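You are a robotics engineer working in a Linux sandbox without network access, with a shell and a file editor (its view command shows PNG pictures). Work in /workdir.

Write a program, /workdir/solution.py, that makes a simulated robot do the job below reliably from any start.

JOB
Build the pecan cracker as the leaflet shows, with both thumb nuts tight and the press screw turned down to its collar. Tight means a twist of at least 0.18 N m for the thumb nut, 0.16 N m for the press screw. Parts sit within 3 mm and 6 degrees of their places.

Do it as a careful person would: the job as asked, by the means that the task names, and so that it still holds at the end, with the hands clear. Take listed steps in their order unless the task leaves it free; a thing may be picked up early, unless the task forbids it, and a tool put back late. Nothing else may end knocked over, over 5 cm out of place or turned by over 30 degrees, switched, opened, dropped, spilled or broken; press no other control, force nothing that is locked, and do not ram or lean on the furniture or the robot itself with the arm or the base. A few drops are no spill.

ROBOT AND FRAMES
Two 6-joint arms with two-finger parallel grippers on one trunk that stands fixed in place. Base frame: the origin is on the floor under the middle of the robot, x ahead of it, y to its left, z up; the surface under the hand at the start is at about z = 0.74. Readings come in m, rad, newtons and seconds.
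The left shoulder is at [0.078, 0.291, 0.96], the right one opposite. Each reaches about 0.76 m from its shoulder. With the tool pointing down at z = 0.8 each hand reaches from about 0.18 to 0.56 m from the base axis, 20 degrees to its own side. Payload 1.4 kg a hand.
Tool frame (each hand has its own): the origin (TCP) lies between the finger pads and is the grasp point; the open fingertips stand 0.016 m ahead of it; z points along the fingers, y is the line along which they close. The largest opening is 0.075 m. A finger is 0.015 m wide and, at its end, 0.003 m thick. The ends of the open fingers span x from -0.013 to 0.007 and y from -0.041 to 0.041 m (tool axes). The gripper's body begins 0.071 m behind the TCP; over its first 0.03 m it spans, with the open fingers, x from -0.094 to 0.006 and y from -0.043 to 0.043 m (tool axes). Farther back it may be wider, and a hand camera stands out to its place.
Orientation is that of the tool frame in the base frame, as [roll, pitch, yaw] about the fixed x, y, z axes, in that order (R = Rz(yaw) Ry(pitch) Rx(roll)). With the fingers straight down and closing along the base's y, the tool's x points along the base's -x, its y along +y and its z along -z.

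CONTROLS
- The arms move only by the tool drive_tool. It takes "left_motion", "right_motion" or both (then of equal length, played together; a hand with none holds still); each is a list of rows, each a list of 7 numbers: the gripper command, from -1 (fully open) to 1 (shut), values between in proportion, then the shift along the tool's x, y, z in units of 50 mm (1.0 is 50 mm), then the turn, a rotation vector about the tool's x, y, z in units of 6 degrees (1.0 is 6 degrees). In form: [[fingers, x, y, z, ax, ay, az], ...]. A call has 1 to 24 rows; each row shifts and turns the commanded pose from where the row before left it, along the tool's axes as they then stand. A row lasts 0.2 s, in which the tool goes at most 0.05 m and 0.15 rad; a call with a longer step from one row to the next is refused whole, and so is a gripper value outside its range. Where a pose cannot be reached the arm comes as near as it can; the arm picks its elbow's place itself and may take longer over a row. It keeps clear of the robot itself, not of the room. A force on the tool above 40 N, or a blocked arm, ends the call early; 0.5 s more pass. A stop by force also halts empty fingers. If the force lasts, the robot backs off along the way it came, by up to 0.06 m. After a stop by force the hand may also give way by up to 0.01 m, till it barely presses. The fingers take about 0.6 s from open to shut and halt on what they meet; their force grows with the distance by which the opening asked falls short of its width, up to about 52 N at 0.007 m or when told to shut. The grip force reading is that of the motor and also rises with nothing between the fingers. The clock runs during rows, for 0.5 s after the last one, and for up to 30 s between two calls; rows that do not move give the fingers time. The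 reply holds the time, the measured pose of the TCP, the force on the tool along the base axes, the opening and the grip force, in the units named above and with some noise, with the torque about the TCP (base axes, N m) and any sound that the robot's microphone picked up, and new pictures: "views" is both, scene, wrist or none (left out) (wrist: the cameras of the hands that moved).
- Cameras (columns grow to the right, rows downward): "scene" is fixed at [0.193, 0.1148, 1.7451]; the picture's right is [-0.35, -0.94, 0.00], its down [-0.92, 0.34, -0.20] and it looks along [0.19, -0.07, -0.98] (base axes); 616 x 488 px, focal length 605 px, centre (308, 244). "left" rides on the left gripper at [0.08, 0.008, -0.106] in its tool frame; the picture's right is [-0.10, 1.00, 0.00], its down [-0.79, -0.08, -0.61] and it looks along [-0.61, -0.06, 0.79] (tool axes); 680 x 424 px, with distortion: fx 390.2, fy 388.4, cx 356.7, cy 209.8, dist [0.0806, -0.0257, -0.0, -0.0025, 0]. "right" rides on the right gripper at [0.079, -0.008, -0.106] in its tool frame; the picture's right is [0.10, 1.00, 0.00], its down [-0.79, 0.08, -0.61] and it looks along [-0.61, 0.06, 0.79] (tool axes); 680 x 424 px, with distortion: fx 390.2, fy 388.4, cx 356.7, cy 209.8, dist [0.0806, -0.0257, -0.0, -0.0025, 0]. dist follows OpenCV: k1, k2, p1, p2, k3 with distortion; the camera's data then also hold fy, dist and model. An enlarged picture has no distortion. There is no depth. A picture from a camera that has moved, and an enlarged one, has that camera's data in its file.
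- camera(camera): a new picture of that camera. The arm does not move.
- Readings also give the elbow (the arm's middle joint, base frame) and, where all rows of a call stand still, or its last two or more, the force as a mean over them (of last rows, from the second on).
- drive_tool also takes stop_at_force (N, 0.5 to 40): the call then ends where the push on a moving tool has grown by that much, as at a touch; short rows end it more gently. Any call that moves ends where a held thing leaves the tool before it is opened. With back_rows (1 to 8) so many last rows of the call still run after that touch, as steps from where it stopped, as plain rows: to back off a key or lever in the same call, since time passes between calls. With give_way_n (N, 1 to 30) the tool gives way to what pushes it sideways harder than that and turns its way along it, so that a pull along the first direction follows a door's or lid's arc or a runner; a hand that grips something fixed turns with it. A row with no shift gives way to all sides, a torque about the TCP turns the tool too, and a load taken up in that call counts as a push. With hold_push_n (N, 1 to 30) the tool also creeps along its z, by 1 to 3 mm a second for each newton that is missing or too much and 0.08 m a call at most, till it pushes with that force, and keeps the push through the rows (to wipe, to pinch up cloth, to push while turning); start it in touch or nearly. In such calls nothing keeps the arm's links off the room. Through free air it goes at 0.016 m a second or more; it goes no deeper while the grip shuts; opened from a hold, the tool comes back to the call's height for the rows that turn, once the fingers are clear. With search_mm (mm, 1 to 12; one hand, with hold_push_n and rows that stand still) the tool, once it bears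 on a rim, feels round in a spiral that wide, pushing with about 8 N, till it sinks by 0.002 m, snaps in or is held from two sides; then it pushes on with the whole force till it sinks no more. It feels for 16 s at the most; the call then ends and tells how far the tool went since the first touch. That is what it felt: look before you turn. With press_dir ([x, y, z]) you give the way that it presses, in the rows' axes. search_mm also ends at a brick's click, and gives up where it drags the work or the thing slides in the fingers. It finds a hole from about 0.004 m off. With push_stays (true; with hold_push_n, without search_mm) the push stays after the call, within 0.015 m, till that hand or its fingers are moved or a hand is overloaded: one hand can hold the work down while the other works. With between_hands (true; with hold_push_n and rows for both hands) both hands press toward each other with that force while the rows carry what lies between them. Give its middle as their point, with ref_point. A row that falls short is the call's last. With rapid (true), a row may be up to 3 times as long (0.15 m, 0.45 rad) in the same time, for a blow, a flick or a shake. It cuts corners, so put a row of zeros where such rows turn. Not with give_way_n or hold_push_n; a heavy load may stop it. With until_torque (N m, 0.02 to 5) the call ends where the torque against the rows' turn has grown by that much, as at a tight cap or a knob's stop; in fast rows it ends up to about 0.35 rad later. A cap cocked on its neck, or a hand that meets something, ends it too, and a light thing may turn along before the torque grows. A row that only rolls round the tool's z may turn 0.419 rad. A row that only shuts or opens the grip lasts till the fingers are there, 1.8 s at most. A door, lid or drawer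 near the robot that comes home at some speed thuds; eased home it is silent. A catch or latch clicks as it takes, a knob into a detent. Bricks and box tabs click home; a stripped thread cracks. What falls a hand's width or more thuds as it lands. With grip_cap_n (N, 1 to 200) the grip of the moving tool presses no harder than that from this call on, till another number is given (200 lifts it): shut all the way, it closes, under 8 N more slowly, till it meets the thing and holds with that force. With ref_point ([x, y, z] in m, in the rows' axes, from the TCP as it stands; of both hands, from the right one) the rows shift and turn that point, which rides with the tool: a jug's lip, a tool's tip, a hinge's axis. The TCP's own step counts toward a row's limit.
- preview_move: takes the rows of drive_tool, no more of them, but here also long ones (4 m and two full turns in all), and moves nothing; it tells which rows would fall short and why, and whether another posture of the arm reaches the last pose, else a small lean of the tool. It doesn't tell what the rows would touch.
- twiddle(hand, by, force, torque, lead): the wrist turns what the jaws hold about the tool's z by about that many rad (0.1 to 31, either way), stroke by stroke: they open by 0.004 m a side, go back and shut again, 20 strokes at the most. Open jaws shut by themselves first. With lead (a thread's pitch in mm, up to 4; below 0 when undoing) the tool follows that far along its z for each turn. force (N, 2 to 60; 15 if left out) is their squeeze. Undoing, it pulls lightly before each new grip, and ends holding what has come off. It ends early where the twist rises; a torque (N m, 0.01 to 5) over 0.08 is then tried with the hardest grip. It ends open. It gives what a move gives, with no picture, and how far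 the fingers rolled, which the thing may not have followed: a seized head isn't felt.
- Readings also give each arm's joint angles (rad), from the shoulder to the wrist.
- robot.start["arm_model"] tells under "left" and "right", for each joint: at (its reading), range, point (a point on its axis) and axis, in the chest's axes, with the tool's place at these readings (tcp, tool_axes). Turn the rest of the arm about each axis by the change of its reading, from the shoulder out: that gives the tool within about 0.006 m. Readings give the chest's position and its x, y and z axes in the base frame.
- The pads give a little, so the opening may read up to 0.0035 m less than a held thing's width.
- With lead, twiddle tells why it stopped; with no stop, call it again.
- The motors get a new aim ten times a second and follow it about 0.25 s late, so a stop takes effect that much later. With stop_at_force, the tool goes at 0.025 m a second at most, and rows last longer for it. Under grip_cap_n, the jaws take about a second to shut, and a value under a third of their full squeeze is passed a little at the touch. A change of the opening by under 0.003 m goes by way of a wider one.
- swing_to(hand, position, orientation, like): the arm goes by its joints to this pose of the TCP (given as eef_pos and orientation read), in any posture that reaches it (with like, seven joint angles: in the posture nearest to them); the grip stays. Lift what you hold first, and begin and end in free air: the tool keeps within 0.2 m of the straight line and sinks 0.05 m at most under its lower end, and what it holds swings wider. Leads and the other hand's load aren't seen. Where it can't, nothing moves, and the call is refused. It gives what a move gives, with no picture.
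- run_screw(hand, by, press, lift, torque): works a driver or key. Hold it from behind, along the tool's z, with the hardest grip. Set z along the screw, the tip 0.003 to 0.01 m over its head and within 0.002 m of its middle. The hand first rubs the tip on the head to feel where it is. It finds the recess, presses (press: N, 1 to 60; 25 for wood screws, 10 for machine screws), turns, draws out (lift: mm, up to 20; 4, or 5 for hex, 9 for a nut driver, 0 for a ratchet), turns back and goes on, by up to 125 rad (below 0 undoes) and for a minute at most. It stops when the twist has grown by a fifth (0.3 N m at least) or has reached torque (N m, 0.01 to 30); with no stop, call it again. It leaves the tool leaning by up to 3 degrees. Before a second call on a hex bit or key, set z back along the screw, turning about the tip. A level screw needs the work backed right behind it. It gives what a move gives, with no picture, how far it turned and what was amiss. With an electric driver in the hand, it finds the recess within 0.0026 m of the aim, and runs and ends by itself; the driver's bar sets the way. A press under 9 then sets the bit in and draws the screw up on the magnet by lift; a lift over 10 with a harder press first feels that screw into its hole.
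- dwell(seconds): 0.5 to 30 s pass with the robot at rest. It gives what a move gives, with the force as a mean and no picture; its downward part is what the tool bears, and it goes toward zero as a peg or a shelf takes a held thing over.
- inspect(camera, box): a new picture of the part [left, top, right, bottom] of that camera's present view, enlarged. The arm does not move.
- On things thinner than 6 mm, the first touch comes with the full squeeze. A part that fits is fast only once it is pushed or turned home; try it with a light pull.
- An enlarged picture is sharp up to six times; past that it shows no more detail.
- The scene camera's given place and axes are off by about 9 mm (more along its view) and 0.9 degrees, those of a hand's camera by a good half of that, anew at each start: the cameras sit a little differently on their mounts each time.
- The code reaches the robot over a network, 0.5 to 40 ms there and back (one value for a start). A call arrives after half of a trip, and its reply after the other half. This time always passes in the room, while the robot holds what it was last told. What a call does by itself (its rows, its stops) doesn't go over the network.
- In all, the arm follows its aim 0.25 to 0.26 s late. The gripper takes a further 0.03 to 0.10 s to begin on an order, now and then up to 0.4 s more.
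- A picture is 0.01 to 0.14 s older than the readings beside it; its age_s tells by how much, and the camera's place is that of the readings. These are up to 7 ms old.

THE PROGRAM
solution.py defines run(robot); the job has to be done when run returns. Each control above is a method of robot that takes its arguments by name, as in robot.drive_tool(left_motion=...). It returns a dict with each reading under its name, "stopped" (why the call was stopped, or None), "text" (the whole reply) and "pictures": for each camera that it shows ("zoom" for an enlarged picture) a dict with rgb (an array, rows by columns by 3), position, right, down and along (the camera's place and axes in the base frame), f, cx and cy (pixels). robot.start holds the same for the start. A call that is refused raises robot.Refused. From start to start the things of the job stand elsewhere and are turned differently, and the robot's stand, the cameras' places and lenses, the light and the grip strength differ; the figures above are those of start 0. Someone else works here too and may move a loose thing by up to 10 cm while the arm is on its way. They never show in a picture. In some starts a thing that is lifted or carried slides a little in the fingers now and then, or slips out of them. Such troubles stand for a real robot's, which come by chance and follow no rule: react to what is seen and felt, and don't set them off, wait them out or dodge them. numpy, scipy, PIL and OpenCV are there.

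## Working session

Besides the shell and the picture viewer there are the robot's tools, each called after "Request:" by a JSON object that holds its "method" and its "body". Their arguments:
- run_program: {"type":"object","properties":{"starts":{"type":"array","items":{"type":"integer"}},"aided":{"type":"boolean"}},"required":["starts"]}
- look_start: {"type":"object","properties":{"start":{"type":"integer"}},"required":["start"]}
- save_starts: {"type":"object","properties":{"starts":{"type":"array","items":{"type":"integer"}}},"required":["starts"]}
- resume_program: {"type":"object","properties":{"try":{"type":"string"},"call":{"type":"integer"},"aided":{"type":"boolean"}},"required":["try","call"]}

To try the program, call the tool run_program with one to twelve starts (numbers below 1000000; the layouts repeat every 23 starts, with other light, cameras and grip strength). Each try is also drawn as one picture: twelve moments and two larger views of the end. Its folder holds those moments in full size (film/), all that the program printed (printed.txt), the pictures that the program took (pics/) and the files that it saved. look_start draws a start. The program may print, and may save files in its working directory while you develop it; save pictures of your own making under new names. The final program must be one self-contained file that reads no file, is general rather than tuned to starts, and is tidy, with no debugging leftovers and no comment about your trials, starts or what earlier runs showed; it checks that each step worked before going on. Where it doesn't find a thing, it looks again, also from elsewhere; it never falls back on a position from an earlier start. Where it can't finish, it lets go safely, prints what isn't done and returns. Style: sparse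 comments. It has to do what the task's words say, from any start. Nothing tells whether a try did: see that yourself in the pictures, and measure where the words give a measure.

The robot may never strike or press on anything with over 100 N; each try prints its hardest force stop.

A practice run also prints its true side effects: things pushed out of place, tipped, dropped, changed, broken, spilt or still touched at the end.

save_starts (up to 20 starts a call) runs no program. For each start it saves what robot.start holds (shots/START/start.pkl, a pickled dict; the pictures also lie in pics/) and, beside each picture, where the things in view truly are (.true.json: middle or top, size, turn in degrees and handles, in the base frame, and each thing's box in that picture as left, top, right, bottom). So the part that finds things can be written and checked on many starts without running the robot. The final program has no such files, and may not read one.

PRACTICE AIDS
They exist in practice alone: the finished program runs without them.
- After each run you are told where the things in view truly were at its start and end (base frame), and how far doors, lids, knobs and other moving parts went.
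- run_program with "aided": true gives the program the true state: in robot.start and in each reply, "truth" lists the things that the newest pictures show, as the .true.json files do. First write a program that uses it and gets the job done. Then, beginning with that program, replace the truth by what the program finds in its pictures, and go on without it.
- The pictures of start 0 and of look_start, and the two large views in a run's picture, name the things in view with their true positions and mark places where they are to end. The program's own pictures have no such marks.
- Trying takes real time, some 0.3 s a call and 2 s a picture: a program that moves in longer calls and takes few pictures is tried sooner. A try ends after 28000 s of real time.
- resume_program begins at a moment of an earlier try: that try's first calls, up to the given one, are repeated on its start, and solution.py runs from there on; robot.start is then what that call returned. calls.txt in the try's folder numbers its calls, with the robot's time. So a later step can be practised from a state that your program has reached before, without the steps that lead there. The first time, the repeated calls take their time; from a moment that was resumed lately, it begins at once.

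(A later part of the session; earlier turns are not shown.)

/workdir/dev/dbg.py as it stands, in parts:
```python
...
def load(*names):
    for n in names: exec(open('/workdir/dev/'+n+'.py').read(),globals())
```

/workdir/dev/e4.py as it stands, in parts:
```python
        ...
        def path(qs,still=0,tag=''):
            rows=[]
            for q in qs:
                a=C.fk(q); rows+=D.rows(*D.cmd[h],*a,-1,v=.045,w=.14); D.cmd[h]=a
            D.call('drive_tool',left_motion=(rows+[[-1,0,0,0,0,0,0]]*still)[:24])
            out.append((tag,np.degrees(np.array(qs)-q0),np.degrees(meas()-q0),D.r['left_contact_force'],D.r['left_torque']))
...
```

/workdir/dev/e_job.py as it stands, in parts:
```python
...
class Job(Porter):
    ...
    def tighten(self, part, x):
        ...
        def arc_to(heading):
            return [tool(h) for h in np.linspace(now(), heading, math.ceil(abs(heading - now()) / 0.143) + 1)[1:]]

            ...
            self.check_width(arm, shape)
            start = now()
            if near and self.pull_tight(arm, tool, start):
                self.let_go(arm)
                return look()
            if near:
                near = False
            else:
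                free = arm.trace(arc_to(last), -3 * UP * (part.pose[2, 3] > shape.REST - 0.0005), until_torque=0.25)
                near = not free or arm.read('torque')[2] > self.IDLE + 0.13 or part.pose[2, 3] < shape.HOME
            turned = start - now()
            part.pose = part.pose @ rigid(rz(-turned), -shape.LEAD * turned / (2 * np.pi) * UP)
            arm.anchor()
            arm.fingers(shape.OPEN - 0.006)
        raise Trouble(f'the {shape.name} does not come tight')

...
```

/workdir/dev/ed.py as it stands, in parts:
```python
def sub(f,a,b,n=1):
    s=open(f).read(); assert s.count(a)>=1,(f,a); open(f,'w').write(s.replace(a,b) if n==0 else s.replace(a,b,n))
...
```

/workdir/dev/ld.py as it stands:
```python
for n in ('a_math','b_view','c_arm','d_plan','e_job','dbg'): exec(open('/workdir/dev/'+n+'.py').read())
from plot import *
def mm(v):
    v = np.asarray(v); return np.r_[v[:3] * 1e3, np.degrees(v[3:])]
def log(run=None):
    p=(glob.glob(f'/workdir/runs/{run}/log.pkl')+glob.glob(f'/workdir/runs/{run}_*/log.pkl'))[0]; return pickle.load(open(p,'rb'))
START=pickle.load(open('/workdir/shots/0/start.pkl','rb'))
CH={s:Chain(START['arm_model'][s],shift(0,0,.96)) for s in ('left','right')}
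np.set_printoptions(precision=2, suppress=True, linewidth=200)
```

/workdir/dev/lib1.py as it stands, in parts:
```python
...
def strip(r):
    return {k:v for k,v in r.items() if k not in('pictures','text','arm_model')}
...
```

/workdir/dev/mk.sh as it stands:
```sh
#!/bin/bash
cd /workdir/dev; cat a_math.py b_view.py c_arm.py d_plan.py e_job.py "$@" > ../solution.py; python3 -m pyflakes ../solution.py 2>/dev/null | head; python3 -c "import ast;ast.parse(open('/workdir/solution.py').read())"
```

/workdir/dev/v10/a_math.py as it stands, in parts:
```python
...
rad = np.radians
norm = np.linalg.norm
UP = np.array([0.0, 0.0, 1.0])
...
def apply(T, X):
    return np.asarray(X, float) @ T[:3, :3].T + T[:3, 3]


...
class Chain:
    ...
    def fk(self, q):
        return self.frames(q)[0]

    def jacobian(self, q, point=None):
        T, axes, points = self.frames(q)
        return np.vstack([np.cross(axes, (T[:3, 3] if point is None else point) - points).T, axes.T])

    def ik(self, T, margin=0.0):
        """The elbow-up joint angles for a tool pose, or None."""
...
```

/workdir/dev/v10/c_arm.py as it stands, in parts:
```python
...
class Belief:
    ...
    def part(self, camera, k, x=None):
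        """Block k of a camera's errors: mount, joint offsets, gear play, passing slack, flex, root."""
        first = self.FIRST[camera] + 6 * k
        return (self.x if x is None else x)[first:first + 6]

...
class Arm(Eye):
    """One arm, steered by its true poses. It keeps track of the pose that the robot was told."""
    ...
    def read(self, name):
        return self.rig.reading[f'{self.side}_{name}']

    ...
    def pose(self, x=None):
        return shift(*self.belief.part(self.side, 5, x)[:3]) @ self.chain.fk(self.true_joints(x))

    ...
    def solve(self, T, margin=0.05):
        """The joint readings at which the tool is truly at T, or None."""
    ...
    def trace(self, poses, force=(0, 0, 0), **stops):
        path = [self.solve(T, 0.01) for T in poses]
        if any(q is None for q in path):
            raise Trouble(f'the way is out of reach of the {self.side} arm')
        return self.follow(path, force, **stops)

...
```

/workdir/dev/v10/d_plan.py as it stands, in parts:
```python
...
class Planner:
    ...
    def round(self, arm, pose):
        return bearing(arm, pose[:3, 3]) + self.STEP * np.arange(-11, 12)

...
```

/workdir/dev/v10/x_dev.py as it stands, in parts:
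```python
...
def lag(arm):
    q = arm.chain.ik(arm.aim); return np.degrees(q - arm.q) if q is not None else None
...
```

```bash
cd /workdir/runs; awk '$1>=700 && $1<=782' 047_start33/trace.txt | grep -v "STOPPED\|exam\|sight" | sed -E 's/ +/ /g' | cut -c1-200; cd ../dev; cat > t62.py <<'E'
exec(open('ld.py').read())
import re,os
for d in sorted(glob.glob('/workdir/runs/04[357]_*')):
    if not os.path.exists(d+'/log.pkl'): continue
    L=pickle.load(open(d+'/log.pkl','rb'))['log']; shape=None
    for l in open(d+'/trace.txt'):
        if ' mount ' in l: shape=l.split()[2]
        if 'pull True' in l:
            n=int(l.split()[0]); e=L[n-1]; side=[k for k in e['kw'] if 'motion' in k][0].split('_')[0]; a=e['arms'][side]
            ch=CH[side]; lag=np.degrees(ch.ik(a['aim'])-a['q']); T=np.array(e['r'][side+'_torque']); F=np.array(e['r'][side+'_contact_force'])
            z=a['pose'][:3,2]
            print(d[-11:],shape,side[0],f"p{np.degrees(np.arccos(-z[2])):.0f}",'Tz',T[2],'roll',round(-T@z,2),'lag',lag[[0,3,4,5]],'F',F,l.split('True')[1].strip())
E
python3 t62.py
```

```text
 702 settle 0.6 [ 0.37 -0.4 -0.25 0.38 -0.08 -0.65]
 703 shut 30 0.0266 25.5
 704 trace 11 True [ 56.61 4.39 126.16] h-69 lag [-0.27 1.6 -1.74 1.49 -1.22 -1.75] F [-8.4, 1.4, 0.6] T [0.08, 0.23, 0.15] w 26.7/30.4
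 708 settle 0.9 [ 0.24 -0.97 0.09 0.38 -0.3 -0.79]
 709 shut 30 0.0269 25.6
 710 trace 11 True [ 56.52 4.11 126.45] h-69 lag [-0.3 1.74 -1.88 1.62 -1.26 -2.05] F [-9.2, 2.5, 0.2] T [0.08, 0.24, 0.1] w 26.8/31.0
 714 inspect model [ 60.02 -0.59 107.51] seen [ 60.96 -1.07 106.97 0.34 0.59 110.99]
 715 settle 1.2 [ 1.02 0.68 -0.61 0.09 0.06 -0.12]
 716 shut 30 0.0267 25.8
 717 trace 12 True [ 58.34 1.94 126.24] h-70 lag [-0.39 1.78 -1.92 1.89 -0.91 -1.74] F [-9.4, 2.7, -1.1] T [0.07, 0.16, 0.1] w 26.3/31.9
 720 settle 0.7 [-0.32 -0.44 -0.65 0.03 0.02 -0.28]
 721 shut 30 0.0268 31.0
 723 trace 12 False [ 56.38 -4.18 127.03] h10 lag [-0.05 -0.51 0.07 -0.47 -0.57 -1.18] F [2.5, -0.9, -0.3] T [0.03, 0.01, 0.14] w 26.8/31.8
 727 inspect model [ 60.96 -1.07 106.63] seen [ 60.41 -1.36 107.7 0.34 0.6 11.27]
 729 settle 1.0 [ 0.25 -0.4 1.11 -0.46 0.09 -0.31]
 730 shut 200 0.0266 53.2
 735 pull False [0.1, 0.11, 0.09, 0.11, 0.09]
 739 settle 0.9 [ 0.28 1.05 -0.14 0.17 -0.06 -0.66]
 740 shut 30 0.0269 25.5
 742 trace 11 False [ 56.54 -4.4 128.31] h9 lag [-0.02 -0.46 -0.02 -0.34 -0.33 -0.84] F [0.8, -0.3, -0.2] T [0.2, 0.15, 0.11] w 27.0/25.3
 746 inspect model [ 60.41 -1.36 107.65] seen [ 60.36 -1.93 107.27 -0.02 0.47 -4.82]
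 747 settle 0.7 [ 0.58 0.39 -0.42 -0.18 -0.12 -0.08]
 748 shut 200 0.0265 52.9
 753 pull False [0.11, 0.09, 0.07, 0.13, 0.09]
 757 settle 0.4 [ 0.01 0.28 -0.12 -0.25 0.22 -0.59]
 758 shut 30 0.0268 31.0
 759 trace 11 True [ 56.59 3.45 125.42] h-69 lag [-0.24 1.58 -1.62 1.27 -1.27 -1.88] F [-8.7, 2.9, -0.6] T [0.1, 0.26, 0.12] w 26.7/31.0
 762 settle 1.1 [ 1. 0.04 -0.69 0.01 -0.04 -0.61]
 763 shut 30 0.0266 31.4
 764 trace 12 True [ 57.33 2.9 125.07] h-69 lag [-0.29 1.53 -1.61 1.48 -1.26 -1.9 ] F [-9.6, 4.9, -1.9] T [0.09, 0.18, 0.1] w 26.5/31.6
 768 settle 0.8 [ 0.13 -0.36 0.76 -0.03 0.36 -1.18]
 769 shut 30 0.0269 30.7
 770 trace 11 True [ 60.2 0.46 126.63] h-68 lag [-0.62 1.57 -1.45 2.22 -1.79 -3.38] F [-8.3, 2.3, -0.3] T [0.03, -0.04, 0.48] w 26.8/29.0
 774 inspect model [ 60.36 -1.93 106.33] seen [ 60.39 -0.54 106.03 1. 0.95 84.9 ]
 775 settle 0.8 [ 0.15 -0.43 -0.75 0.01 0.07 -0.48]
 776 shut 200 0.0266 53.0
 777 pull True [0.48]
 777 let_go left
 782 inspect model [ 60.39 -0.54 106.03] seen [ 61.73 -0.08 105.93 0.95 0.51 86.96]
 782 lags left [-0.43 -1.75 -1.32 -0.93 -0.73 -0.82 0.36 1.22 0.81 0.81 0.81 0.85]
 782 lags right [-0.43 -1.82 -1.37 -0.85 -0.81 -0.87 0.41 1.36 0.83 0.86 0.78 0.91]
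 782 mount Screw 0
 782 KEPT 782
 782 fetch Screw T[476. 51. 829.]
 782 confirm right Screw[546.77 -88.51 744.53] 1.418
 782 overlook right . 1.418 Screw[546.77 -88.51 744.53]
043_start16 Nut r p14 Tz 0.43 roll 0.44 lag [ 0.42 -1.19  1.    1.44] F [6.9 5.7 0.1] [0.3, 0.29, 0.33, 0.43]
043_start16 Nut l p21 Tz 0.45 roll 0.26 lag [-0.2  -1.09 -0.84 -1.47] F [ 9.5 -5.3  1.7] [0.39, 0.45]
043_start16 Screw l p21 Tz 0.63 roll 0.5 lag [ 0.03 -1.23  0.65 -2.33] F [ 7.8 -6.5  2.9] [0.26, 0.36, 0.63]
043_start17 Nut r p28 Tz 0.45 roll 0.43 lag [ 0.58 -0.56  1.22  1.5 ] F [10.1  3.3  0.3] [0.39, 0.31, 0.36, 0.45]
043_start18 Nut r p14 Tz 0.47 roll 0.49 lag [-0.56 -0.91 -0.03  1.59] F [4.8 2.8 2. ] [0.31, 0.47]
043_start18 Nut l p14 Tz 0.59 roll 0.6 lag [-0.38 -0.84 -0.32 -2.58] F [ 4.3 -4.1  0.7] [0.26, 0.39, 0.59]
043_start18 Screw l p14 Tz 0.44 roll 0.34 lag [-0.   -0.31 -0.84 -1.74] F [ 4.3 -6.   2.4] [0.28, 0.44]
043_start19 Nut r p14 Tz 0.42 roll 0.38 lag [ 0.58 -0.88  1.02  1.75] F [5.5 3.  0.6] [0.19, 0.38, 0.28, 0.32, 0.32, 0.33, 0.37, 0.42]
043_start19 Nut r p28 Tz 0.43 roll 0.09 lag [-0.78  2.01 -1.15 -1.28] F [12.9  2.2  0.6] [0.43]
043_start19 Screw r p14 Tz 0.49 roll 0.32 lag [-0.21 -0.63  0.76  1.79] F [ 1.4 -1.7  2.7] [0.36, 0.49]
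045_start20 Nut l p14 Tz 0.41 roll 0.28 lag [ 0.52 -0.65 -0.24 -1.54] F [ 6.2 -5.3  3.1] [0.22, 0.41]
045_start20 Nut l p29 Tz 0.4 roll 0.24 lag [ 0.09  0.25 -1.17 -0.74] F [ 9.  -5.4 -0.2] [0.23, 0.32, 0.32, 0.36, 0.4]
045_start20 Screw l p21 Tz 0.73 roll 0.35 lag [-0.17  0.31 -1.03 -2.15] F [ 9.5 -6.1 -0.1] [0.14, 0.35, 0.33, 0.35, 0.36, 0.73]
045_start21 Nut r p14 Tz 0.4 roll 0.35 lag [-0.28 -0.93 -0.17  1.57] F [5.6 5.1 1.2] [0.24, 0.22, 0.29, 0.31, 0.32, 0.36, 0.36, 0.4]
045_start21 Nut r p14 Tz 0.45 roll 0.37 lag [-0.46 -1.14 -0.98  1.44] F [4.5 2.7 4.7] [0.26, 0.45]
045_start21 Screw r p14 Tz 0.46 roll 0.41 lag [-0.41 -0.8   0.48  1.71] F [2.7 2.  2.9] [0.19, 0.32, 0.36, 0.38, 0.35, 0.33, 0.36, 0.39, 0.35, 0.39, 0.36, 0.46]
045_start22 Nut l p14 Tz 0.43 roll 0.43 lag [-0.37 -0.9  -0.67 -1.47] F [ 2.8 -1.1 -1.2] [0.2, 0.43]
045_start22 Nut l p14 Tz 0.5 roll 0.43 lag [ 0.49 -1.09 -0.7  -1.6 ] F [ 0.5 -2.6 -0.1] [0.27, 0.5]
045_start22 Screw l p14 Tz 0.65 roll 0.49 lag [ 0.58 -1.39 -0.78 -2.16] F [ 6.9 -3.8  1.4] [0.37, 0.35, 0.35, 0.33, 0.34, 0.65]
045_start40 Nut r p14 Tz 0.41 roll 0.41 lag [-0.5  -1.21  0.26  1.65] F [6.1 2.9 1. ] [0.14, 0.15, 0.21, 0.36, 0.36, 0.36, 0.41]
045_start40 Nut l p35 Tz 0.45 roll 0.06 lag [ 0.22  1.13 -0.92 -0.06] F [ 8.9 -9.2 -0.3] [0.45]
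045_start40 Screw l p28 Tz 0.4 roll 0.33 lag [-0.39 -1.05 -0.69 -1.29] F [-5.9  2.9 -3.3] [0.2, 0.39, 0.37, 0.39, 0.39, 0.4]
047_start23 Nut l p14 Tz 0.44 roll 0.31 lag [ 0.51 -0.68  0.55 -1.47] F [ 9.5 -8.4  1.1] [0.28, 0.44]
047_start23 Nut l p14 Tz 0.41 roll 0.49 lag [-0.57 -1.11  0.13 -1.78] F [ 6.2 -2.8  0.1] [0.28, 0.34, 0.39, 0.35, 0.41]
047_start23 Screw l p7 Tz 0.4 roll 0.38 lag [ 0.45  0.77  0.   -1.63] F [-10.    2.7  -0.2] [0.29, 0.4]
047_start24 Nut l p14 Tz 0.43 roll 0.39 lag [-0.49 -1.23 -0.99 -1.74] F [ 2.8 -2.6  4. ] [0.27, 0.43]
047_start24 Nut r p14 Tz 0.48 roll 0.43 lag [-0.35 -0.82 -0.3   1.5 ] F [5.5 1.8 3.2] [0.25, 0.48]
047_start24 Screw l p21 Tz 0.71 roll 0.31 lag [-0.21 -1.25  0.38 -1.92] F [ 6.  -7.   1.3] [0.21, 0.38, 0.71]
047_start27 Nut l p14 Tz 0.4 roll 0.47 lag [-0.72 -1.31  0.01 -1.41] F [ 6.1 -5.6  1.7] [0.24, 0.34, 0.33, 0.37, 0.4]
047_start27 Nut l p20 Tz 0.45 roll 0.22 lag [ 0.45 -1.2   1.45 -1.39] F [10.7 -7.1  3.1] [0.24, 0.45]
047_start27 Screw l p21 Tz 0.44 roll 0.43 lag [-0.65  1.   -0.19 -1.61] F [-8.   4.3 -0.5] [0.18, 0.44]
047_start28 Nut r p14 Tz 0.59 roll 0.53 lag [ 0.43 -1.23 -0.45  2.36] F [6.2 0.1 2.8] [0.24, 0.38, 0.59]
047_start28 Nut r p14 Tz 0.41 roll 0.27 lag [-0.36 -0.54  0.26  0.98] F [9.2 4.9 0.8] [0.24, 0.41]
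047_start28 Screw r p14 Tz 0.55 roll 0.37 lag [-0.61 -1.23  0.91  1.82] F [4.9 0.6 2.8] [0.31, 0.35, 0.32, 0.55]
047_start31 Nut l p14 Tz 0.42 roll 0.3 lag [ 0.14 -0.83  0.32 -1.59] F [ 6.7 -4.4  1.4] [0.27, 0.42]
047_start31 Nut l p28 Tz 0.4 roll 0.24 lag [-0.51  0.02 -1.28 -1.01] F [ 8.1 -6.8 -0.6] [0.37, 0.4]
047_start31 Screw l p14 Tz 0.49 roll 0.3 lag [-0.49 -1.18 -1.06 -1.8 ] F [-0.3 -0.2  1.2] [0.32, 0.49]
047_start33 Nut l p14 Tz 0.45 roll 0.36 lag [ 0.55 -1.14 -0.91 -1.54] F [ 5.9 -5.3 -0.1] [0.24, 0.45]
047_start33 Nut l p35 Tz 0.48 roll 0.02 lag [0.62 2.23 1.08 1.28] F [10.9 -9.8  0.1] [0.48]
047_start33 Screw l p28 Tz 0.64 roll 0.07 lag [ 0.63 -0.14 -0.82 -1.05] F [  8.8 -10.2   2.5] [0.35, 0.36, 0.38, 0.37, 0.64]
```

```bash
cd /workdir/dev; cat > t63.py <<'E'
exec(open('ld.py').read())
import sys
L=log(sys.argv[1])['log']; side=sys.argv[2]; ch=CH[side]
for n in map(int,sys.argv[3:]):
    e=L[n-1]; a=e['arms'][side]; q=a['q']; lag=ch.ik(a['aim'])-q
    strain=np.r_[1, norm(ch.fk(q)[:2,3]-ch.points[0,:2])/0.4,1,1,1,1]
    tau=(lag+strain*rad([0,.3,.13,0,0,0]))*Arm.STIFFNESS
    J=ch.jacobian(q); w=-np.linalg.solve(J.T,tau)
    p=apply(ch.fk(q),[0,0,.009]); dq=np.linalg.solve(ch.jacobian(q,p),[0,0,0,0,0,-1.])
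    fr=Arm.FRICTION*Arm.STIFFNESS*strain
    print(n,'w',w,'read',e['r'][side+'_contact_force'],e['r'][side+'_torque'],'| dq',dq,'work',round(tau@dq,2),'fric',round(fr@np.abs(dq),2),'moved',np.degrees(q-L[n-2]['arms'][side]['q']))
E
python3 t63.py 047_start33 left 731 732 733 734 735 749 750 751 752 753 759 764 770 776 777 1148 1149 1150 1151 1152; echo; grep -n "pull\|shut\|trace" ../runs/045_start40/trace.txt | awk '$2>690 && $2<715' | sed -E 's/ +/ /g'; grep "pull\|shut\|trace" ../runs/043_start19/trace.txt | grep -B5 "pull True" | sed -E 's/ +/ /g'
```

```text
731 w [-7.79  7.38 -5.53 -1.49 -2.67 -1.13] read [9.8, -7.4, 0.8] [-0.02, 0.21, 0.1] | dq [-0.08 -0.42  0.82 -0.88 -0.42 -1.1 ] work -1.18 fric 2.72 moved [ 0.02 -0.45  0.89 -0.96 -0.06 -0.9 ]
732 w [ 1.66 -0.16 -2.95  0.05  0.02 -0.08] read [9.4, -7.6, 0.9] [0.07, 0.18, 0.11] | dq [-0.08 -0.41  0.79 -0.86 -0.44 -1.1 ] work -0.08 fric 2.63 moved [-0.21 -0.75  1.55 -1.64 -0.24 -1.52]
733 w [ 6.93 -6.07 -1.07  1.31  1.55  0.73] read [8.8, -7.3, -0.1] [-0.08, -0.06, 0.09] | dq [-0.08 -0.39  0.77 -0.84 -0.45 -1.09] work 0.77 fric 2.56 moved [-0.05 -0.32  0.62 -0.68 -0.38 -0.84]
734 w [ 14.81 -11.57   1.25   2.5    3.72   1.54] read [8.2, -7.2, 0.4] [-0.15, -0.24, 0.11] | dq [-0.09 -0.38  0.75 -0.82 -0.45 -1.09] work 1.61 fric 2.5 moved [-0.11 -0.23  0.46 -0.57 -0.41 -0.97]
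735 w [ 5.53 -4.01 -1.69  0.89  1.09  0.41] read [8.4, -6.1, -0.4] [0.0, 0.08, 0.09] | dq [-0.09 -0.36  0.7  -0.78 -0.47 -1.08] work 0.44 fric 2.36 moved [-0.09 -0.86  1.65 -1.77 -0.78 -2.08]
749 w [-36.29  33.52  -7.84  -7.01  -9.88  -4.5 ] read [8.3, -6.1, 0.8] [0.0, 0.09, 0.11] | dq [-0.08 -0.43  0.84 -0.9  -0.42 -1.11] work -4.72 fric 2.78 moved [-0.34 -0.45  0.53 -0.62 -0.28 -0.7 ]
750 w [ 9.37 -8.53 -0.51  1.81  2.21  1.01] read [9.9, -5.9, 0.4] [-0.13, 0.16, 0.09] | dq [-0.08 -0.42  0.81 -0.88 -0.43 -1.1 ] work 1.07 fric 2.69 moved [ 0.21 -0.51  0.96 -1.09 -0.39 -1.27]
751 w [-1.12  4.36 -4.58 -0.8  -1.   -0.6 ] read [8.6, -7.9, -0.1] [0.12, 0.1, 0.07] | dq [-0.09 -0.39  0.75 -0.83 -0.45 -1.09] work -0.62 fric 2.52 moved [-0.46 -0.97  1.99 -2.1  -0.78 -2.09]
752 w [ 9.39 -9.05 -0.59  1.89  2.24  1.08] read [7.5, -3.8, -0.6] [-0.22, -0.04, 0.13] | dq [-0.09 -0.38  0.75 -0.82 -0.45 -1.09] work 1.14 fric 2.5 moved [ 0.28 -0.05  0.08 -0.09 -0.14 -0.28]
753 w [ 1.05  2.12 -2.4  -0.33 -0.2  -0.2 ] read [9.5, -7.6, 0.1] [0.1, 0.16, 0.09] | dq [-0.09 -0.36  0.7  -0.78 -0.47 -1.08] work -0.21 fric 2.37 moved [-0.43 -0.79  1.53 -1.65 -0.71 -1.91]
759 w [-91.13 107.58 -30.54 -26.07 -24.15 -11.03] read [-8.7, 2.9, -0.6] [0.1, 0.26, 0.12] | dq [-0.1   0.37 -0.72  0.81 -0.5  -1.08] work -10.76 fric 2.42 moved [-10.34  -3.79   7.91  -8.91 -51.02 -87.42]
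764 w [-120.77  121.75  -34.04  -30.16  -30.91   -9.01] read [-9.6, 4.9, -1.9] [0.09, 0.18, 0.1] | dq [-0.1   0.37 -0.71  0.81 -0.51 -1.08] work -8.61 fric 2.42 moved [-10.53  -4.05   8.15  -9.26 -51.7  -88.18]
770 w [-85.18 103.98 -32.54 -25.28 -23.04 -11.28] read [-8.3, 2.3, -0.3] [0.03, -0.04, 0.48] | dq [-0.1   0.36 -0.7   0.79 -0.52 -1.07] work -11.05 fric 2.38 moved [-10.01  -3.87   8.32 -10.38 -50.47 -85.26]
776 w [-24.04  21.62  -4.07  -4.62  -6.36  -2.87] read [-6.4, 4.7, -0.2] [-0.16, -0.07, -0.19] | dq [-0.08 -0.43  0.84 -0.9  -0.41 -1.11] work -3.01 fric 2.77 moved [-0.01  0.07 -0.14  0.18 -0.05  0.58]
777 w [-41.43  37.21  -9.24  -7.83 -11.28  -4.95] read [10.9, -9.8, 0.1] [0.54, 0.4, 0.48] | dq [-0.08 -0.42  0.82 -0.89 -0.43 -1.11] work -5.19 fric 2.7 moved [-0.32 -0.82  1.27 -1.24 -0.05 -0.49]
1148 w [-26.79  25.33  -8.37  -5.76  -7.39  -2.81] read [9.5, -8.6, 1.5] [0.38, 0.51, 0.35] | dq [-0.04 -0.33  0.59 -0.71 -0.22 -1.11] work -2.95 fric 1.94 moved [-0.35 -0.51  0.6  -0.62 -0.21 -0.52]
1149 w [ 4.35 -5.23 -0.88  1.17  0.99  0.44] read [9.0, -6.5, 0.2] [0.36, 0.58, 0.36] | dq [-0.04 -0.32  0.57 -0.7  -0.24 -1.11] work 0.47 fric 1.91 moved [ 0.27 -0.51  0.87 -1.05 -0.17 -1.34]
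1150 w [ 6.68 -2.73 -0.87  0.77  1.42  0.43] read [7.6, -6.5, 0.7] [0.41, 0.37, 0.38] | dq [-0.05 -0.31  0.56 -0.69 -0.25 -1.11] work 0.45 fric 1.88 moved [-0.37 -0.37  0.77 -0.89 -0.21 -1.27]
1151 w [ 8.91 -9.62  0.99  2.15  2.31  1.  ] read [7.5, -6.4, 0.1] [0.16, 0.23, 0.37] | dq [-0.05 -0.31  0.55 -0.68 -0.25 -1.11] work 1.05 fric 1.85 moved [ 0.3  -0.21  0.39 -0.51 -0.18 -0.82]
1152 w [10.08 -6.3   0.75  1.55  2.45  0.95] read [8.8, -10.2, 2.5] [0.85, 0.63, 0.64] | dq [-0.05 -0.3   0.54 -0.67 -0.26 -1.1 ] work 0.99 fric 1.82 moved [-0.33 -0.45  0.79 -0.84 -0.2  -0.98]

418: 691 shut 200 0.0263 55.2
419: 696 pull False [0.12, 0.13, 0.17, 0.15, 0.18]
424: 702 shut 30 0.0265 26.1
426: 704 trace 12 False [ 57.06 -0.79 127.27] h-16 lag [ 0.02 -0.36 -0.09 -0.24 -0.14 -0.53] F [3.2, -0.5, -0.2] T [0.07, 0.1, 0.02] w 26.8/27.2
431: 711 shut 200 0.0264 54.9
432: 712 pull True [0.45]
 328 shut 30 0.0265 26.5
 330 trace 23 True [-60.51 1.93 128.06] h-62 lag [-0.09 1.17 -1. 0.75 0.67 1.05] F [-7.0, -4.8, -0.2] T [0.19, -0.26, 0.1] w 26.5/26.0
 335 shut 30 0.0268 25.3
 337 trace 22 True [-60.55 1.18 127.72] h-62 lag [-0.29 1.31 -1.17 0.87 0.56 1.27] F [-5.3, -2.3, 0.9] T [0.12, -0.04, 0.14] w 26.8/26.6
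 346 shut 200 0.0265 53.3
 354 pull True [0.19, 0.38, 0.28, 0.32, 0.32, 0.33, 0.37, 0.42]
--
 540 trace 15 True [ 57.01 1.92 129.64] h-37 lag [ 0.29 1.87 -1.4 1.38 1.04 2.14] F [-6.7, -4.5, 0.2] T [-0.04, 0.09, 0.17] w 26.6/29.6
 544 shut 30 0.0265 31.4
 560 shut 30 0.027 26.0
 562 trace 15 False [ 58.52 -2.32 128.89] h56 lag [ 0.01 -0.46 0.13 -0.45 0.66 1.76] F [1.4, -0.4, 0.1] T [0.11, 0.23, 0.28] w 26.5/30.5
 568 shut 200 0.0265 53.0
 569 pull True [0.43]
--
 711 shut 16 0.0464 12.8
 713 trace 23 True [ -2.37 2.19 157.36] h-65 lag [-0.04 1.55 -1.53 1.15 0.46 1.62] F [-7.9, -4.0, -0.7] T [-0.04, 0.18, 0.07] w 46.4/13.0
 718 shut 16 0.0461 13.9
 720 trace 23 True [ -1.55 -0.21 156.71] h-63 lag [-0.18 1.74 -1.84 1.77 -0.18 3.61] F [-6.2, -5.8, 0.2] T [0.13, 0.01, 0.58] w 44.9/15.9
 726 shut 200 0.0458 53.3
 728 pull True [0.36, 0.49]
```

```bash
cd /workdir/dev; sed -i "s/lag=ch.ik(a\['aim'\])-q/lag=ch.ik(L[n]['arms'][side]['aim'])-q/" t63.py; sed -i "s/print(n,'w',w,/print(n,'lag',np.degrees(lag),'w',w,/; s/'| dq',dq,//" t63.py; python3 t63.py 047_start33 left 731 732 733 734 735 749 750 751 752 753 759 764 770 776 777 1148 1149 1150 1151 1152; echo; python3 t63.py 045_start40 left 692 693 694 695 696 711 712; echo;  python3 t63.py 043_start19 right 568 569;  awk '$1>=660 && $1<=717' ../runs/045_start40/trace.txt | grep -v "exam\|sight" | sed -E 's/ +/ /g' | cut -c1-200
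```

```text
731 lag [ 0.01 -2.2   0.98 -1.16 -0.17 -1.11] w [ 22.52 -19.2    4.21   4.02   6.08   2.62] read [9.8, -7.4, 0.8] [-0.02, 0.21, 0.1] work 2.74 fric 2.72 moved [ 0.02 -0.45  0.89 -0.96 -0.06 -0.9 ]
732 lag [-0.16 -2.    0.49 -0.66 -0.95 -0.93] w [ 15.19 -13.6    1.71   2.89   3.94   1.87] read [9.4, -7.6, 0.9] [0.07, 0.18, 0.11] work 1.96 fric 2.63 moved [-0.21 -0.75  1.55 -1.64 -0.24 -1.52]
733 lag [ 0.09 -2.2   0.89 -1.09 -1.08 -1.42] w [ 20.69 -17.44   3.34   3.72   5.46   2.47] read [8.8, -7.3, -0.1] [-0.08, -0.06, 0.09] work 2.58 fric 2.56 moved [-0.05 -0.32  0.62 -0.68 -0.38 -0.84]
734 lag [-0.02 -2.47  1.4  -1.59 -1.2  -1.78] w [ 27.26 -23.32   5.43   4.96   7.34   3.22] read [8.2, -7.2, 0.4] [-0.15, -0.24, 0.11] work 3.37 fric 2.5 moved [-0.11 -0.23  0.46 -0.57 -0.41 -0.97]
735 lag [-0.01 -2.1   0.69 -0.86 -0.96 -1.02] w [ 17.33 -14.61   2.18   3.12   4.5    1.94] read [8.4, -6.1, -0.4] [0.0, 0.08, 0.09] work 2.03 fric 2.36 moved [-0.09 -0.86  1.65 -1.77 -0.78 -2.08]
749 lag [-0.02 -2.35  0.97 -1.06 -0.92 -1.29] w [ 23.27 -20.03   3.93   4.25   6.17   2.82] read [8.3, -6.1, 0.8] [0.0, 0.09, 0.11] work 2.95 fric 2.78 moved [-0.34 -0.45  0.53 -0.62 -0.28 -0.7 ]
750 lag [ 0.34 -2.39  1.09 -1.12 -1.02 -1.37] w [ 24.8  -20.16   4.23   4.32   6.52   2.88] read [9.9, -5.9, 0.4] [-0.13, 0.16, 0.09] work 3.01 fric 2.69 moved [ 0.21 -0.51  0.96 -1.09 -0.39 -1.27]
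751 lag [-0.08 -1.95  0.13 -0.14 -0.75 -0.61] w [10.98 -9.45 -0.24  2.    2.64  1.25] read [8.6, -7.9, -0.1] [0.12, 0.1, 0.07] work 1.31 fric 2.52 moved [-0.46 -0.97  1.99 -2.1  -0.78 -2.09]
752 lag [ 0.34 -1.87  1.03 -1.13 -1.12 -1.67] w [ 20.36 -16.46   4.03   3.54   5.43   2.41] read [7.5, -3.8, -0.6] [-0.22, -0.04, 0.13] work 2.51 fric 2.5 moved [ 0.28 -0.05  0.08 -0.09 -0.14 -0.28]
753 lag [-0.11 -2.1   0.45 -0.52 -0.95 -1.07] w [ 14.66 -12.72   0.96   2.69   3.7    1.7 ] read [9.5, -7.6, 0.1] [0.1, 0.16, 0.09] work 1.78 fric 2.37 moved [-0.43 -0.79  1.53 -1.65 -0.71 -1.91]
759 lag [-0.21  1.56 -1.55  1.21 -1.26 -1.86] w [-29.13   9.99  -3.67  -3.25  -6.65   2.95] read [-8.7, 2.9, -0.6] [0.1, 0.26, 0.12] work 3.08 fric 2.42 moved [-10.34  -3.79   7.91  -8.91 -51.02 -87.42]
764 lag [-0.27  1.52 -1.54  1.42 -1.25 -1.88] w [-28.91   9.74  -3.75  -3.23  -6.62   2.96] read [-9.6, 4.9, -1.9] [0.09, 0.18, 0.1] work 3.09 fric 2.42 moved [-10.53  -4.05   8.15  -9.26 -51.7  -88.18]
770 lag [-0.6   1.56 -1.38  2.16 -1.78 -3.36] w [-28.61   8.14  -3.65  -3.07  -6.57   3.25] read [-8.3, 2.3, -0.3] [0.03, -0.04, 0.48] work 3.38 fric 2.38 moved [-10.01  -3.87   8.32 -10.38 -50.47 -85.26]
776 lag [ 0.3   1.57 -1.33  0.98  1.03  0.79] w [-24.04  21.62  -4.07  -4.62  -6.36  -2.87] read [-6.4, 4.7, -0.2] [-0.16, -0.07, -0.19] work -3.01 fric 2.77 moved [-0.01  0.07 -0.14  0.18 -0.05  0.58]
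777 lag [-0.24 -2.13  0.48 -0.53 -0.87 -1.56] w [ 15.75 -14.59   1.44   3.03   4.09   2.09] read [10.9, -9.8, 0.1] [0.54, 0.4, 0.48] work 2.18 fric 2.7 moved [-0.32 -0.82  1.27 -1.24 -0.05 -0.49]
1148 lag [-0.17 -1.93  0.71 -0.68 -0.79 -1.41] w [ 15.5  -14.13   3.75   3.22   4.15   1.72] read [9.5, -8.6, 1.5] [0.38, 0.51, 0.35] work 1.8 fric 1.94 moved [-0.35 -0.51  0.6  -0.62 -0.21 -0.52]
1149 lag [ 0.33 -1.86  0.62 -0.56 -0.87 -1.42] w [ 14.83 -11.76   3.18   2.75   3.87   1.55] read [9.0, -6.5, 0.2] [0.36, 0.58, 0.36] work 1.62 fric 1.91 moved [ 0.27 -0.51  0.87 -1.05 -0.17 -1.34]
1150 lag [-0.2  -1.91  0.61 -0.59 -0.93 -1.5 ] w [ 14.03 -13.04   3.05   2.97   3.75   1.6 ] read [7.6, -6.5, 0.7] [0.41, 0.37, 0.38] work 1.67 fric 1.88 moved [-0.37 -0.37  0.77 -0.89 -0.21 -1.27]
1151 lag [ 0.3  -2.11  0.97 -0.99 -1.02 -2.03] w [ 18.85 -15.51   4.78   3.59   5.04   2.04] read [7.5, -6.4, 0.1] [0.16, 0.23, 0.37] work 2.13 fric 1.85 moved [ 0.3  -0.21  0.39 -0.51 -0.18 -0.82]
1152 lag [-0.3  -2.06  0.9  -1.03 -1.11 -2.39] w [ 16.79 -16.15   4.41   3.64   4.61   2.05] read [8.8, -10.2, 2.5] [0.85, 0.63, 0.64] work 2.14 fric 1.82 moved [-0.33 -0.45  0.79 -0.84 -0.2  -0.98]

692 lag [ 0.   -2.25  0.87 -1.27 -0.9  -1.17] w [ 19.22 -18.42   2.84   4.06   5.15   2.43] read [7.9, -6.7, -0.7] [0.02, 0.04, 0.12] work 2.55 fric 2.51 moved [-0.14 -0.51  0.73 -0.78 -0.28 -0.91]
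693 lag [-0.01 -2.25  0.81 -1.21 -1.21 -1.49] w [ 18.12 -17.7    2.4    3.9    4.83   2.39] read [7.6, -7.1, 0.0] [-0.05, 0.06, 0.13] work 2.5 fric 2.45 moved [ 0.07 -0.51  1.05 -1.16 -0.19 -1.02]
694 lag [-0.27 -2.03  0.4  -0.8  -1.13 -1.1 ] w [ 12.53 -13.09   0.69   2.87   3.26   1.7 ] read [7.5, -7.1, -0.9] [0.0, 0.0, 0.17] work 1.78 fric 2.34 moved [-0.32 -0.71  1.36 -1.49 -0.6  -1.73]
695 lag [ 0.03 -0.79  0.68 -1.12 -1.41 -1.58] w [ 9.11 -9.39  3.15  2.15  2.64  1.47] read [5.5, -5.2, 2.4] [-0.24, 0.06, 0.15] work 1.52 fric 2.3 moved [ 0.27 -0.22  0.65 -0.72 -0.25 -0.85]
696 lag [-0.36 -2.15  0.57 -0.94 -1.36 -1.39] w [ 14.12 -14.92   1.07   3.25   3.71   1.91] read [7.3, -7.0, 0.0] [-0.06, -0.13, 0.18] work 2.0 fric 2.21 moved [-0.39 -0.58  0.99 -1.19 -0.59 -1.51]
711 lag [ 0.03 -1.62  0.09  0.08 -0.83 -0.39] w [ 8.39 -7.77 -0.31  1.73  1.97  0.98] read [-0.3, 0.0, -0.7] [0.19, -0.02, 0.14] work 1.03 fric 2.56 moved [ 0.01  0.01 -0.06  0.17  0.15 -0.11]
712 lag [ 0.   -2.3   0.9  -0.96 -0.2  -1.52] w [ 19.69 -18.69   2.73   3.96   5.29   2.48] read [8.9, -9.2, -0.3] [0.47, 0.29, 0.45] work 2.6 fric 2.53 moved [-0.2  -0.59  1.13 -1.05  0.09 -0.33]

568 lag [-0.46  1.3  -0.75  0.47 -0.96 -0.78] w [-21.99  -4.82  -2.2    1.54  -5.31  -1.68] read [-7.2, -0.4, 0.1] [-0.08, -0.14, -0.02] work -1.77 fric 2.3 moved [ 0.02  0.06 -0.09  0.41 -0.11 -0.44]
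569 lag [-0.09 -0.31 -0.22  0.14 -0.1  -0.1 ] w [-1.91 -0.24 -0.43  0.12 -0.48 -0.16] read [12.9, 2.2, 0.6] [0.06, 0.61, 0.43] work -0.17 fric 2.22 moved [ 0.32 -1.14  1.76 -1.54  0.18  0.5 ]
 660 inspect model [ 60.09 -1.92 106.56] seen [ 60.05 -1.97 106.4 -0.34 0.18 -53.26]
 663 settle 0.7 [ 0.26 0.23 -0.71 -0.03 0.14 -0.3 ]
 664 shut 30 0.0268 25.4
 665 trace 11 True [ 60.68 4.11 125.04] h-72 lag [-0.33 1.72 -1.73 1.31 -1.52 -1.7 ] F [-9.3, 3.4, 0.0] T [0.11, 0.1, 0.11] w 26.8/27.4
 669 inspect model [ 60.05 -1.97 106.09] seen [ 59.99 -2.22 106.08 -0.67 -0.17 -128.8 ]
 671 settle 0.4 [ 0.16 0.23 -0.12 -0.18 0.08 -0.72]
 672 shut 200 0.0264 55.3
 677 pull False [0.09, 0.12, 0.08, 0.09, 0.12]
 681 settle 1.0 [-0.76 -0.54 -0.56 -0.5 0.43 -0.04]
 682 shut 30 0.0269 25.8
 683 trace 11 True [ 60.33 5.4 124.3 ] h-73 lag [-0.31 1.31 -0.81 -0.05 -1.69 -1.14] F [-8.9, 3.8, 0.0] T [0.1, 0.02, 0.13] w 26.9/27.5
 687 inspect model [ 59.99 -2.22 105.76] seen [ 60.14 -1.99 105.86 0.19 0.52 138.68]
 690 settle 0.5 [-0.47 0.01 -0.09 -0.37 0.16 -0.01]
 691 shut 200 0.0263 55.2
 696 pull False [0.12, 0.13, 0.17, 0.15, 0.18]
 700 inspect model [ 60.14 -1.99 105.85] seen [ 61.39 -0.66 106.48 -0.51 0.2 147.9 ]
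 701 settle 0.9 [ 0.45 0.25 -0.86 -0.27 -0.08 -0.34]
 702 shut 30 0.0265 26.1
 703 STOPPED drive_tool stopped in row 7 (left hand): the torque grew by the amount asked; the commanded pose is now the measured one
 704 trace 12 False [ 57.06 -0.79 127.27] h-16 lag [ 0.02 -0.36 -0.09 -0.24 -0.14 -0.53] F [3.2, -0.5, -0.2] T [0.07, 0.1, 0.02] w 26.8/27.2
 708 inspect model [ 61.39 -0.66 106.37] seen [ 60.41 -3.22 105.95 -0.67 0.34 125.64]
 710 settle 1.1 [ 1.18 -0.29 0.22 -0.51 0.06 0.05]
 711 shut 200 0.0264 54.9
 712 pull True [0.45]
 712 let_go left
 717 inspect model [ 61.39 -0.66 106.37] seen [ 60.01 -1.25 107.25 1.3 1.16 111.39]
 717 lags left [-0.45 -1.82 -1.19 -1.06 -1.03 -0.8 0.45 1.27 1.01 0.59 1.01 0.87]
 717 lags right [-0.54 -1.75 -1.16 -0.77 -0.94 -0.83 0.42 1.26 0.88 0.67 0.87 0.78]
 717 mount Screw 0
 717 KEPT 717
 717 fetch Screw T[452. -12. 829.]
 717 confirm left Screw[543.84 108.78 744.44] 5.672
 717 overlook left . 5.672 Screw[543.84 108.78 744.44]
```

```bash
cd /workdir/dev; cat > p2.py <<'E'
from ed import *
sub('e_job.py',"""                free = arm.trace(arc_to(last), -3 * UP * (part.pose[2, 3] > shape.REST - 0.0005), until_torque=0.25)
                near = not free or arm.read('torque')[2] > self.IDLE + 0.13 or part.pose[2, 3] < shape.HOME
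""","""                z = part.pose[2, 3]
                free = arm.trace(arc_to(last), -3 * UP * (z > shape.REST - 0.0005),
                                 until_torque=0.35 if z > shape.HOME + 0.003 else 0.25)
                near = not free or arm.read('torque')[2] > self.IDLE + 0.13 or z < shape.HOME
""")
E
python3 p2.py; ./mk.sh x_dev.py
```

```text
(no output)
```

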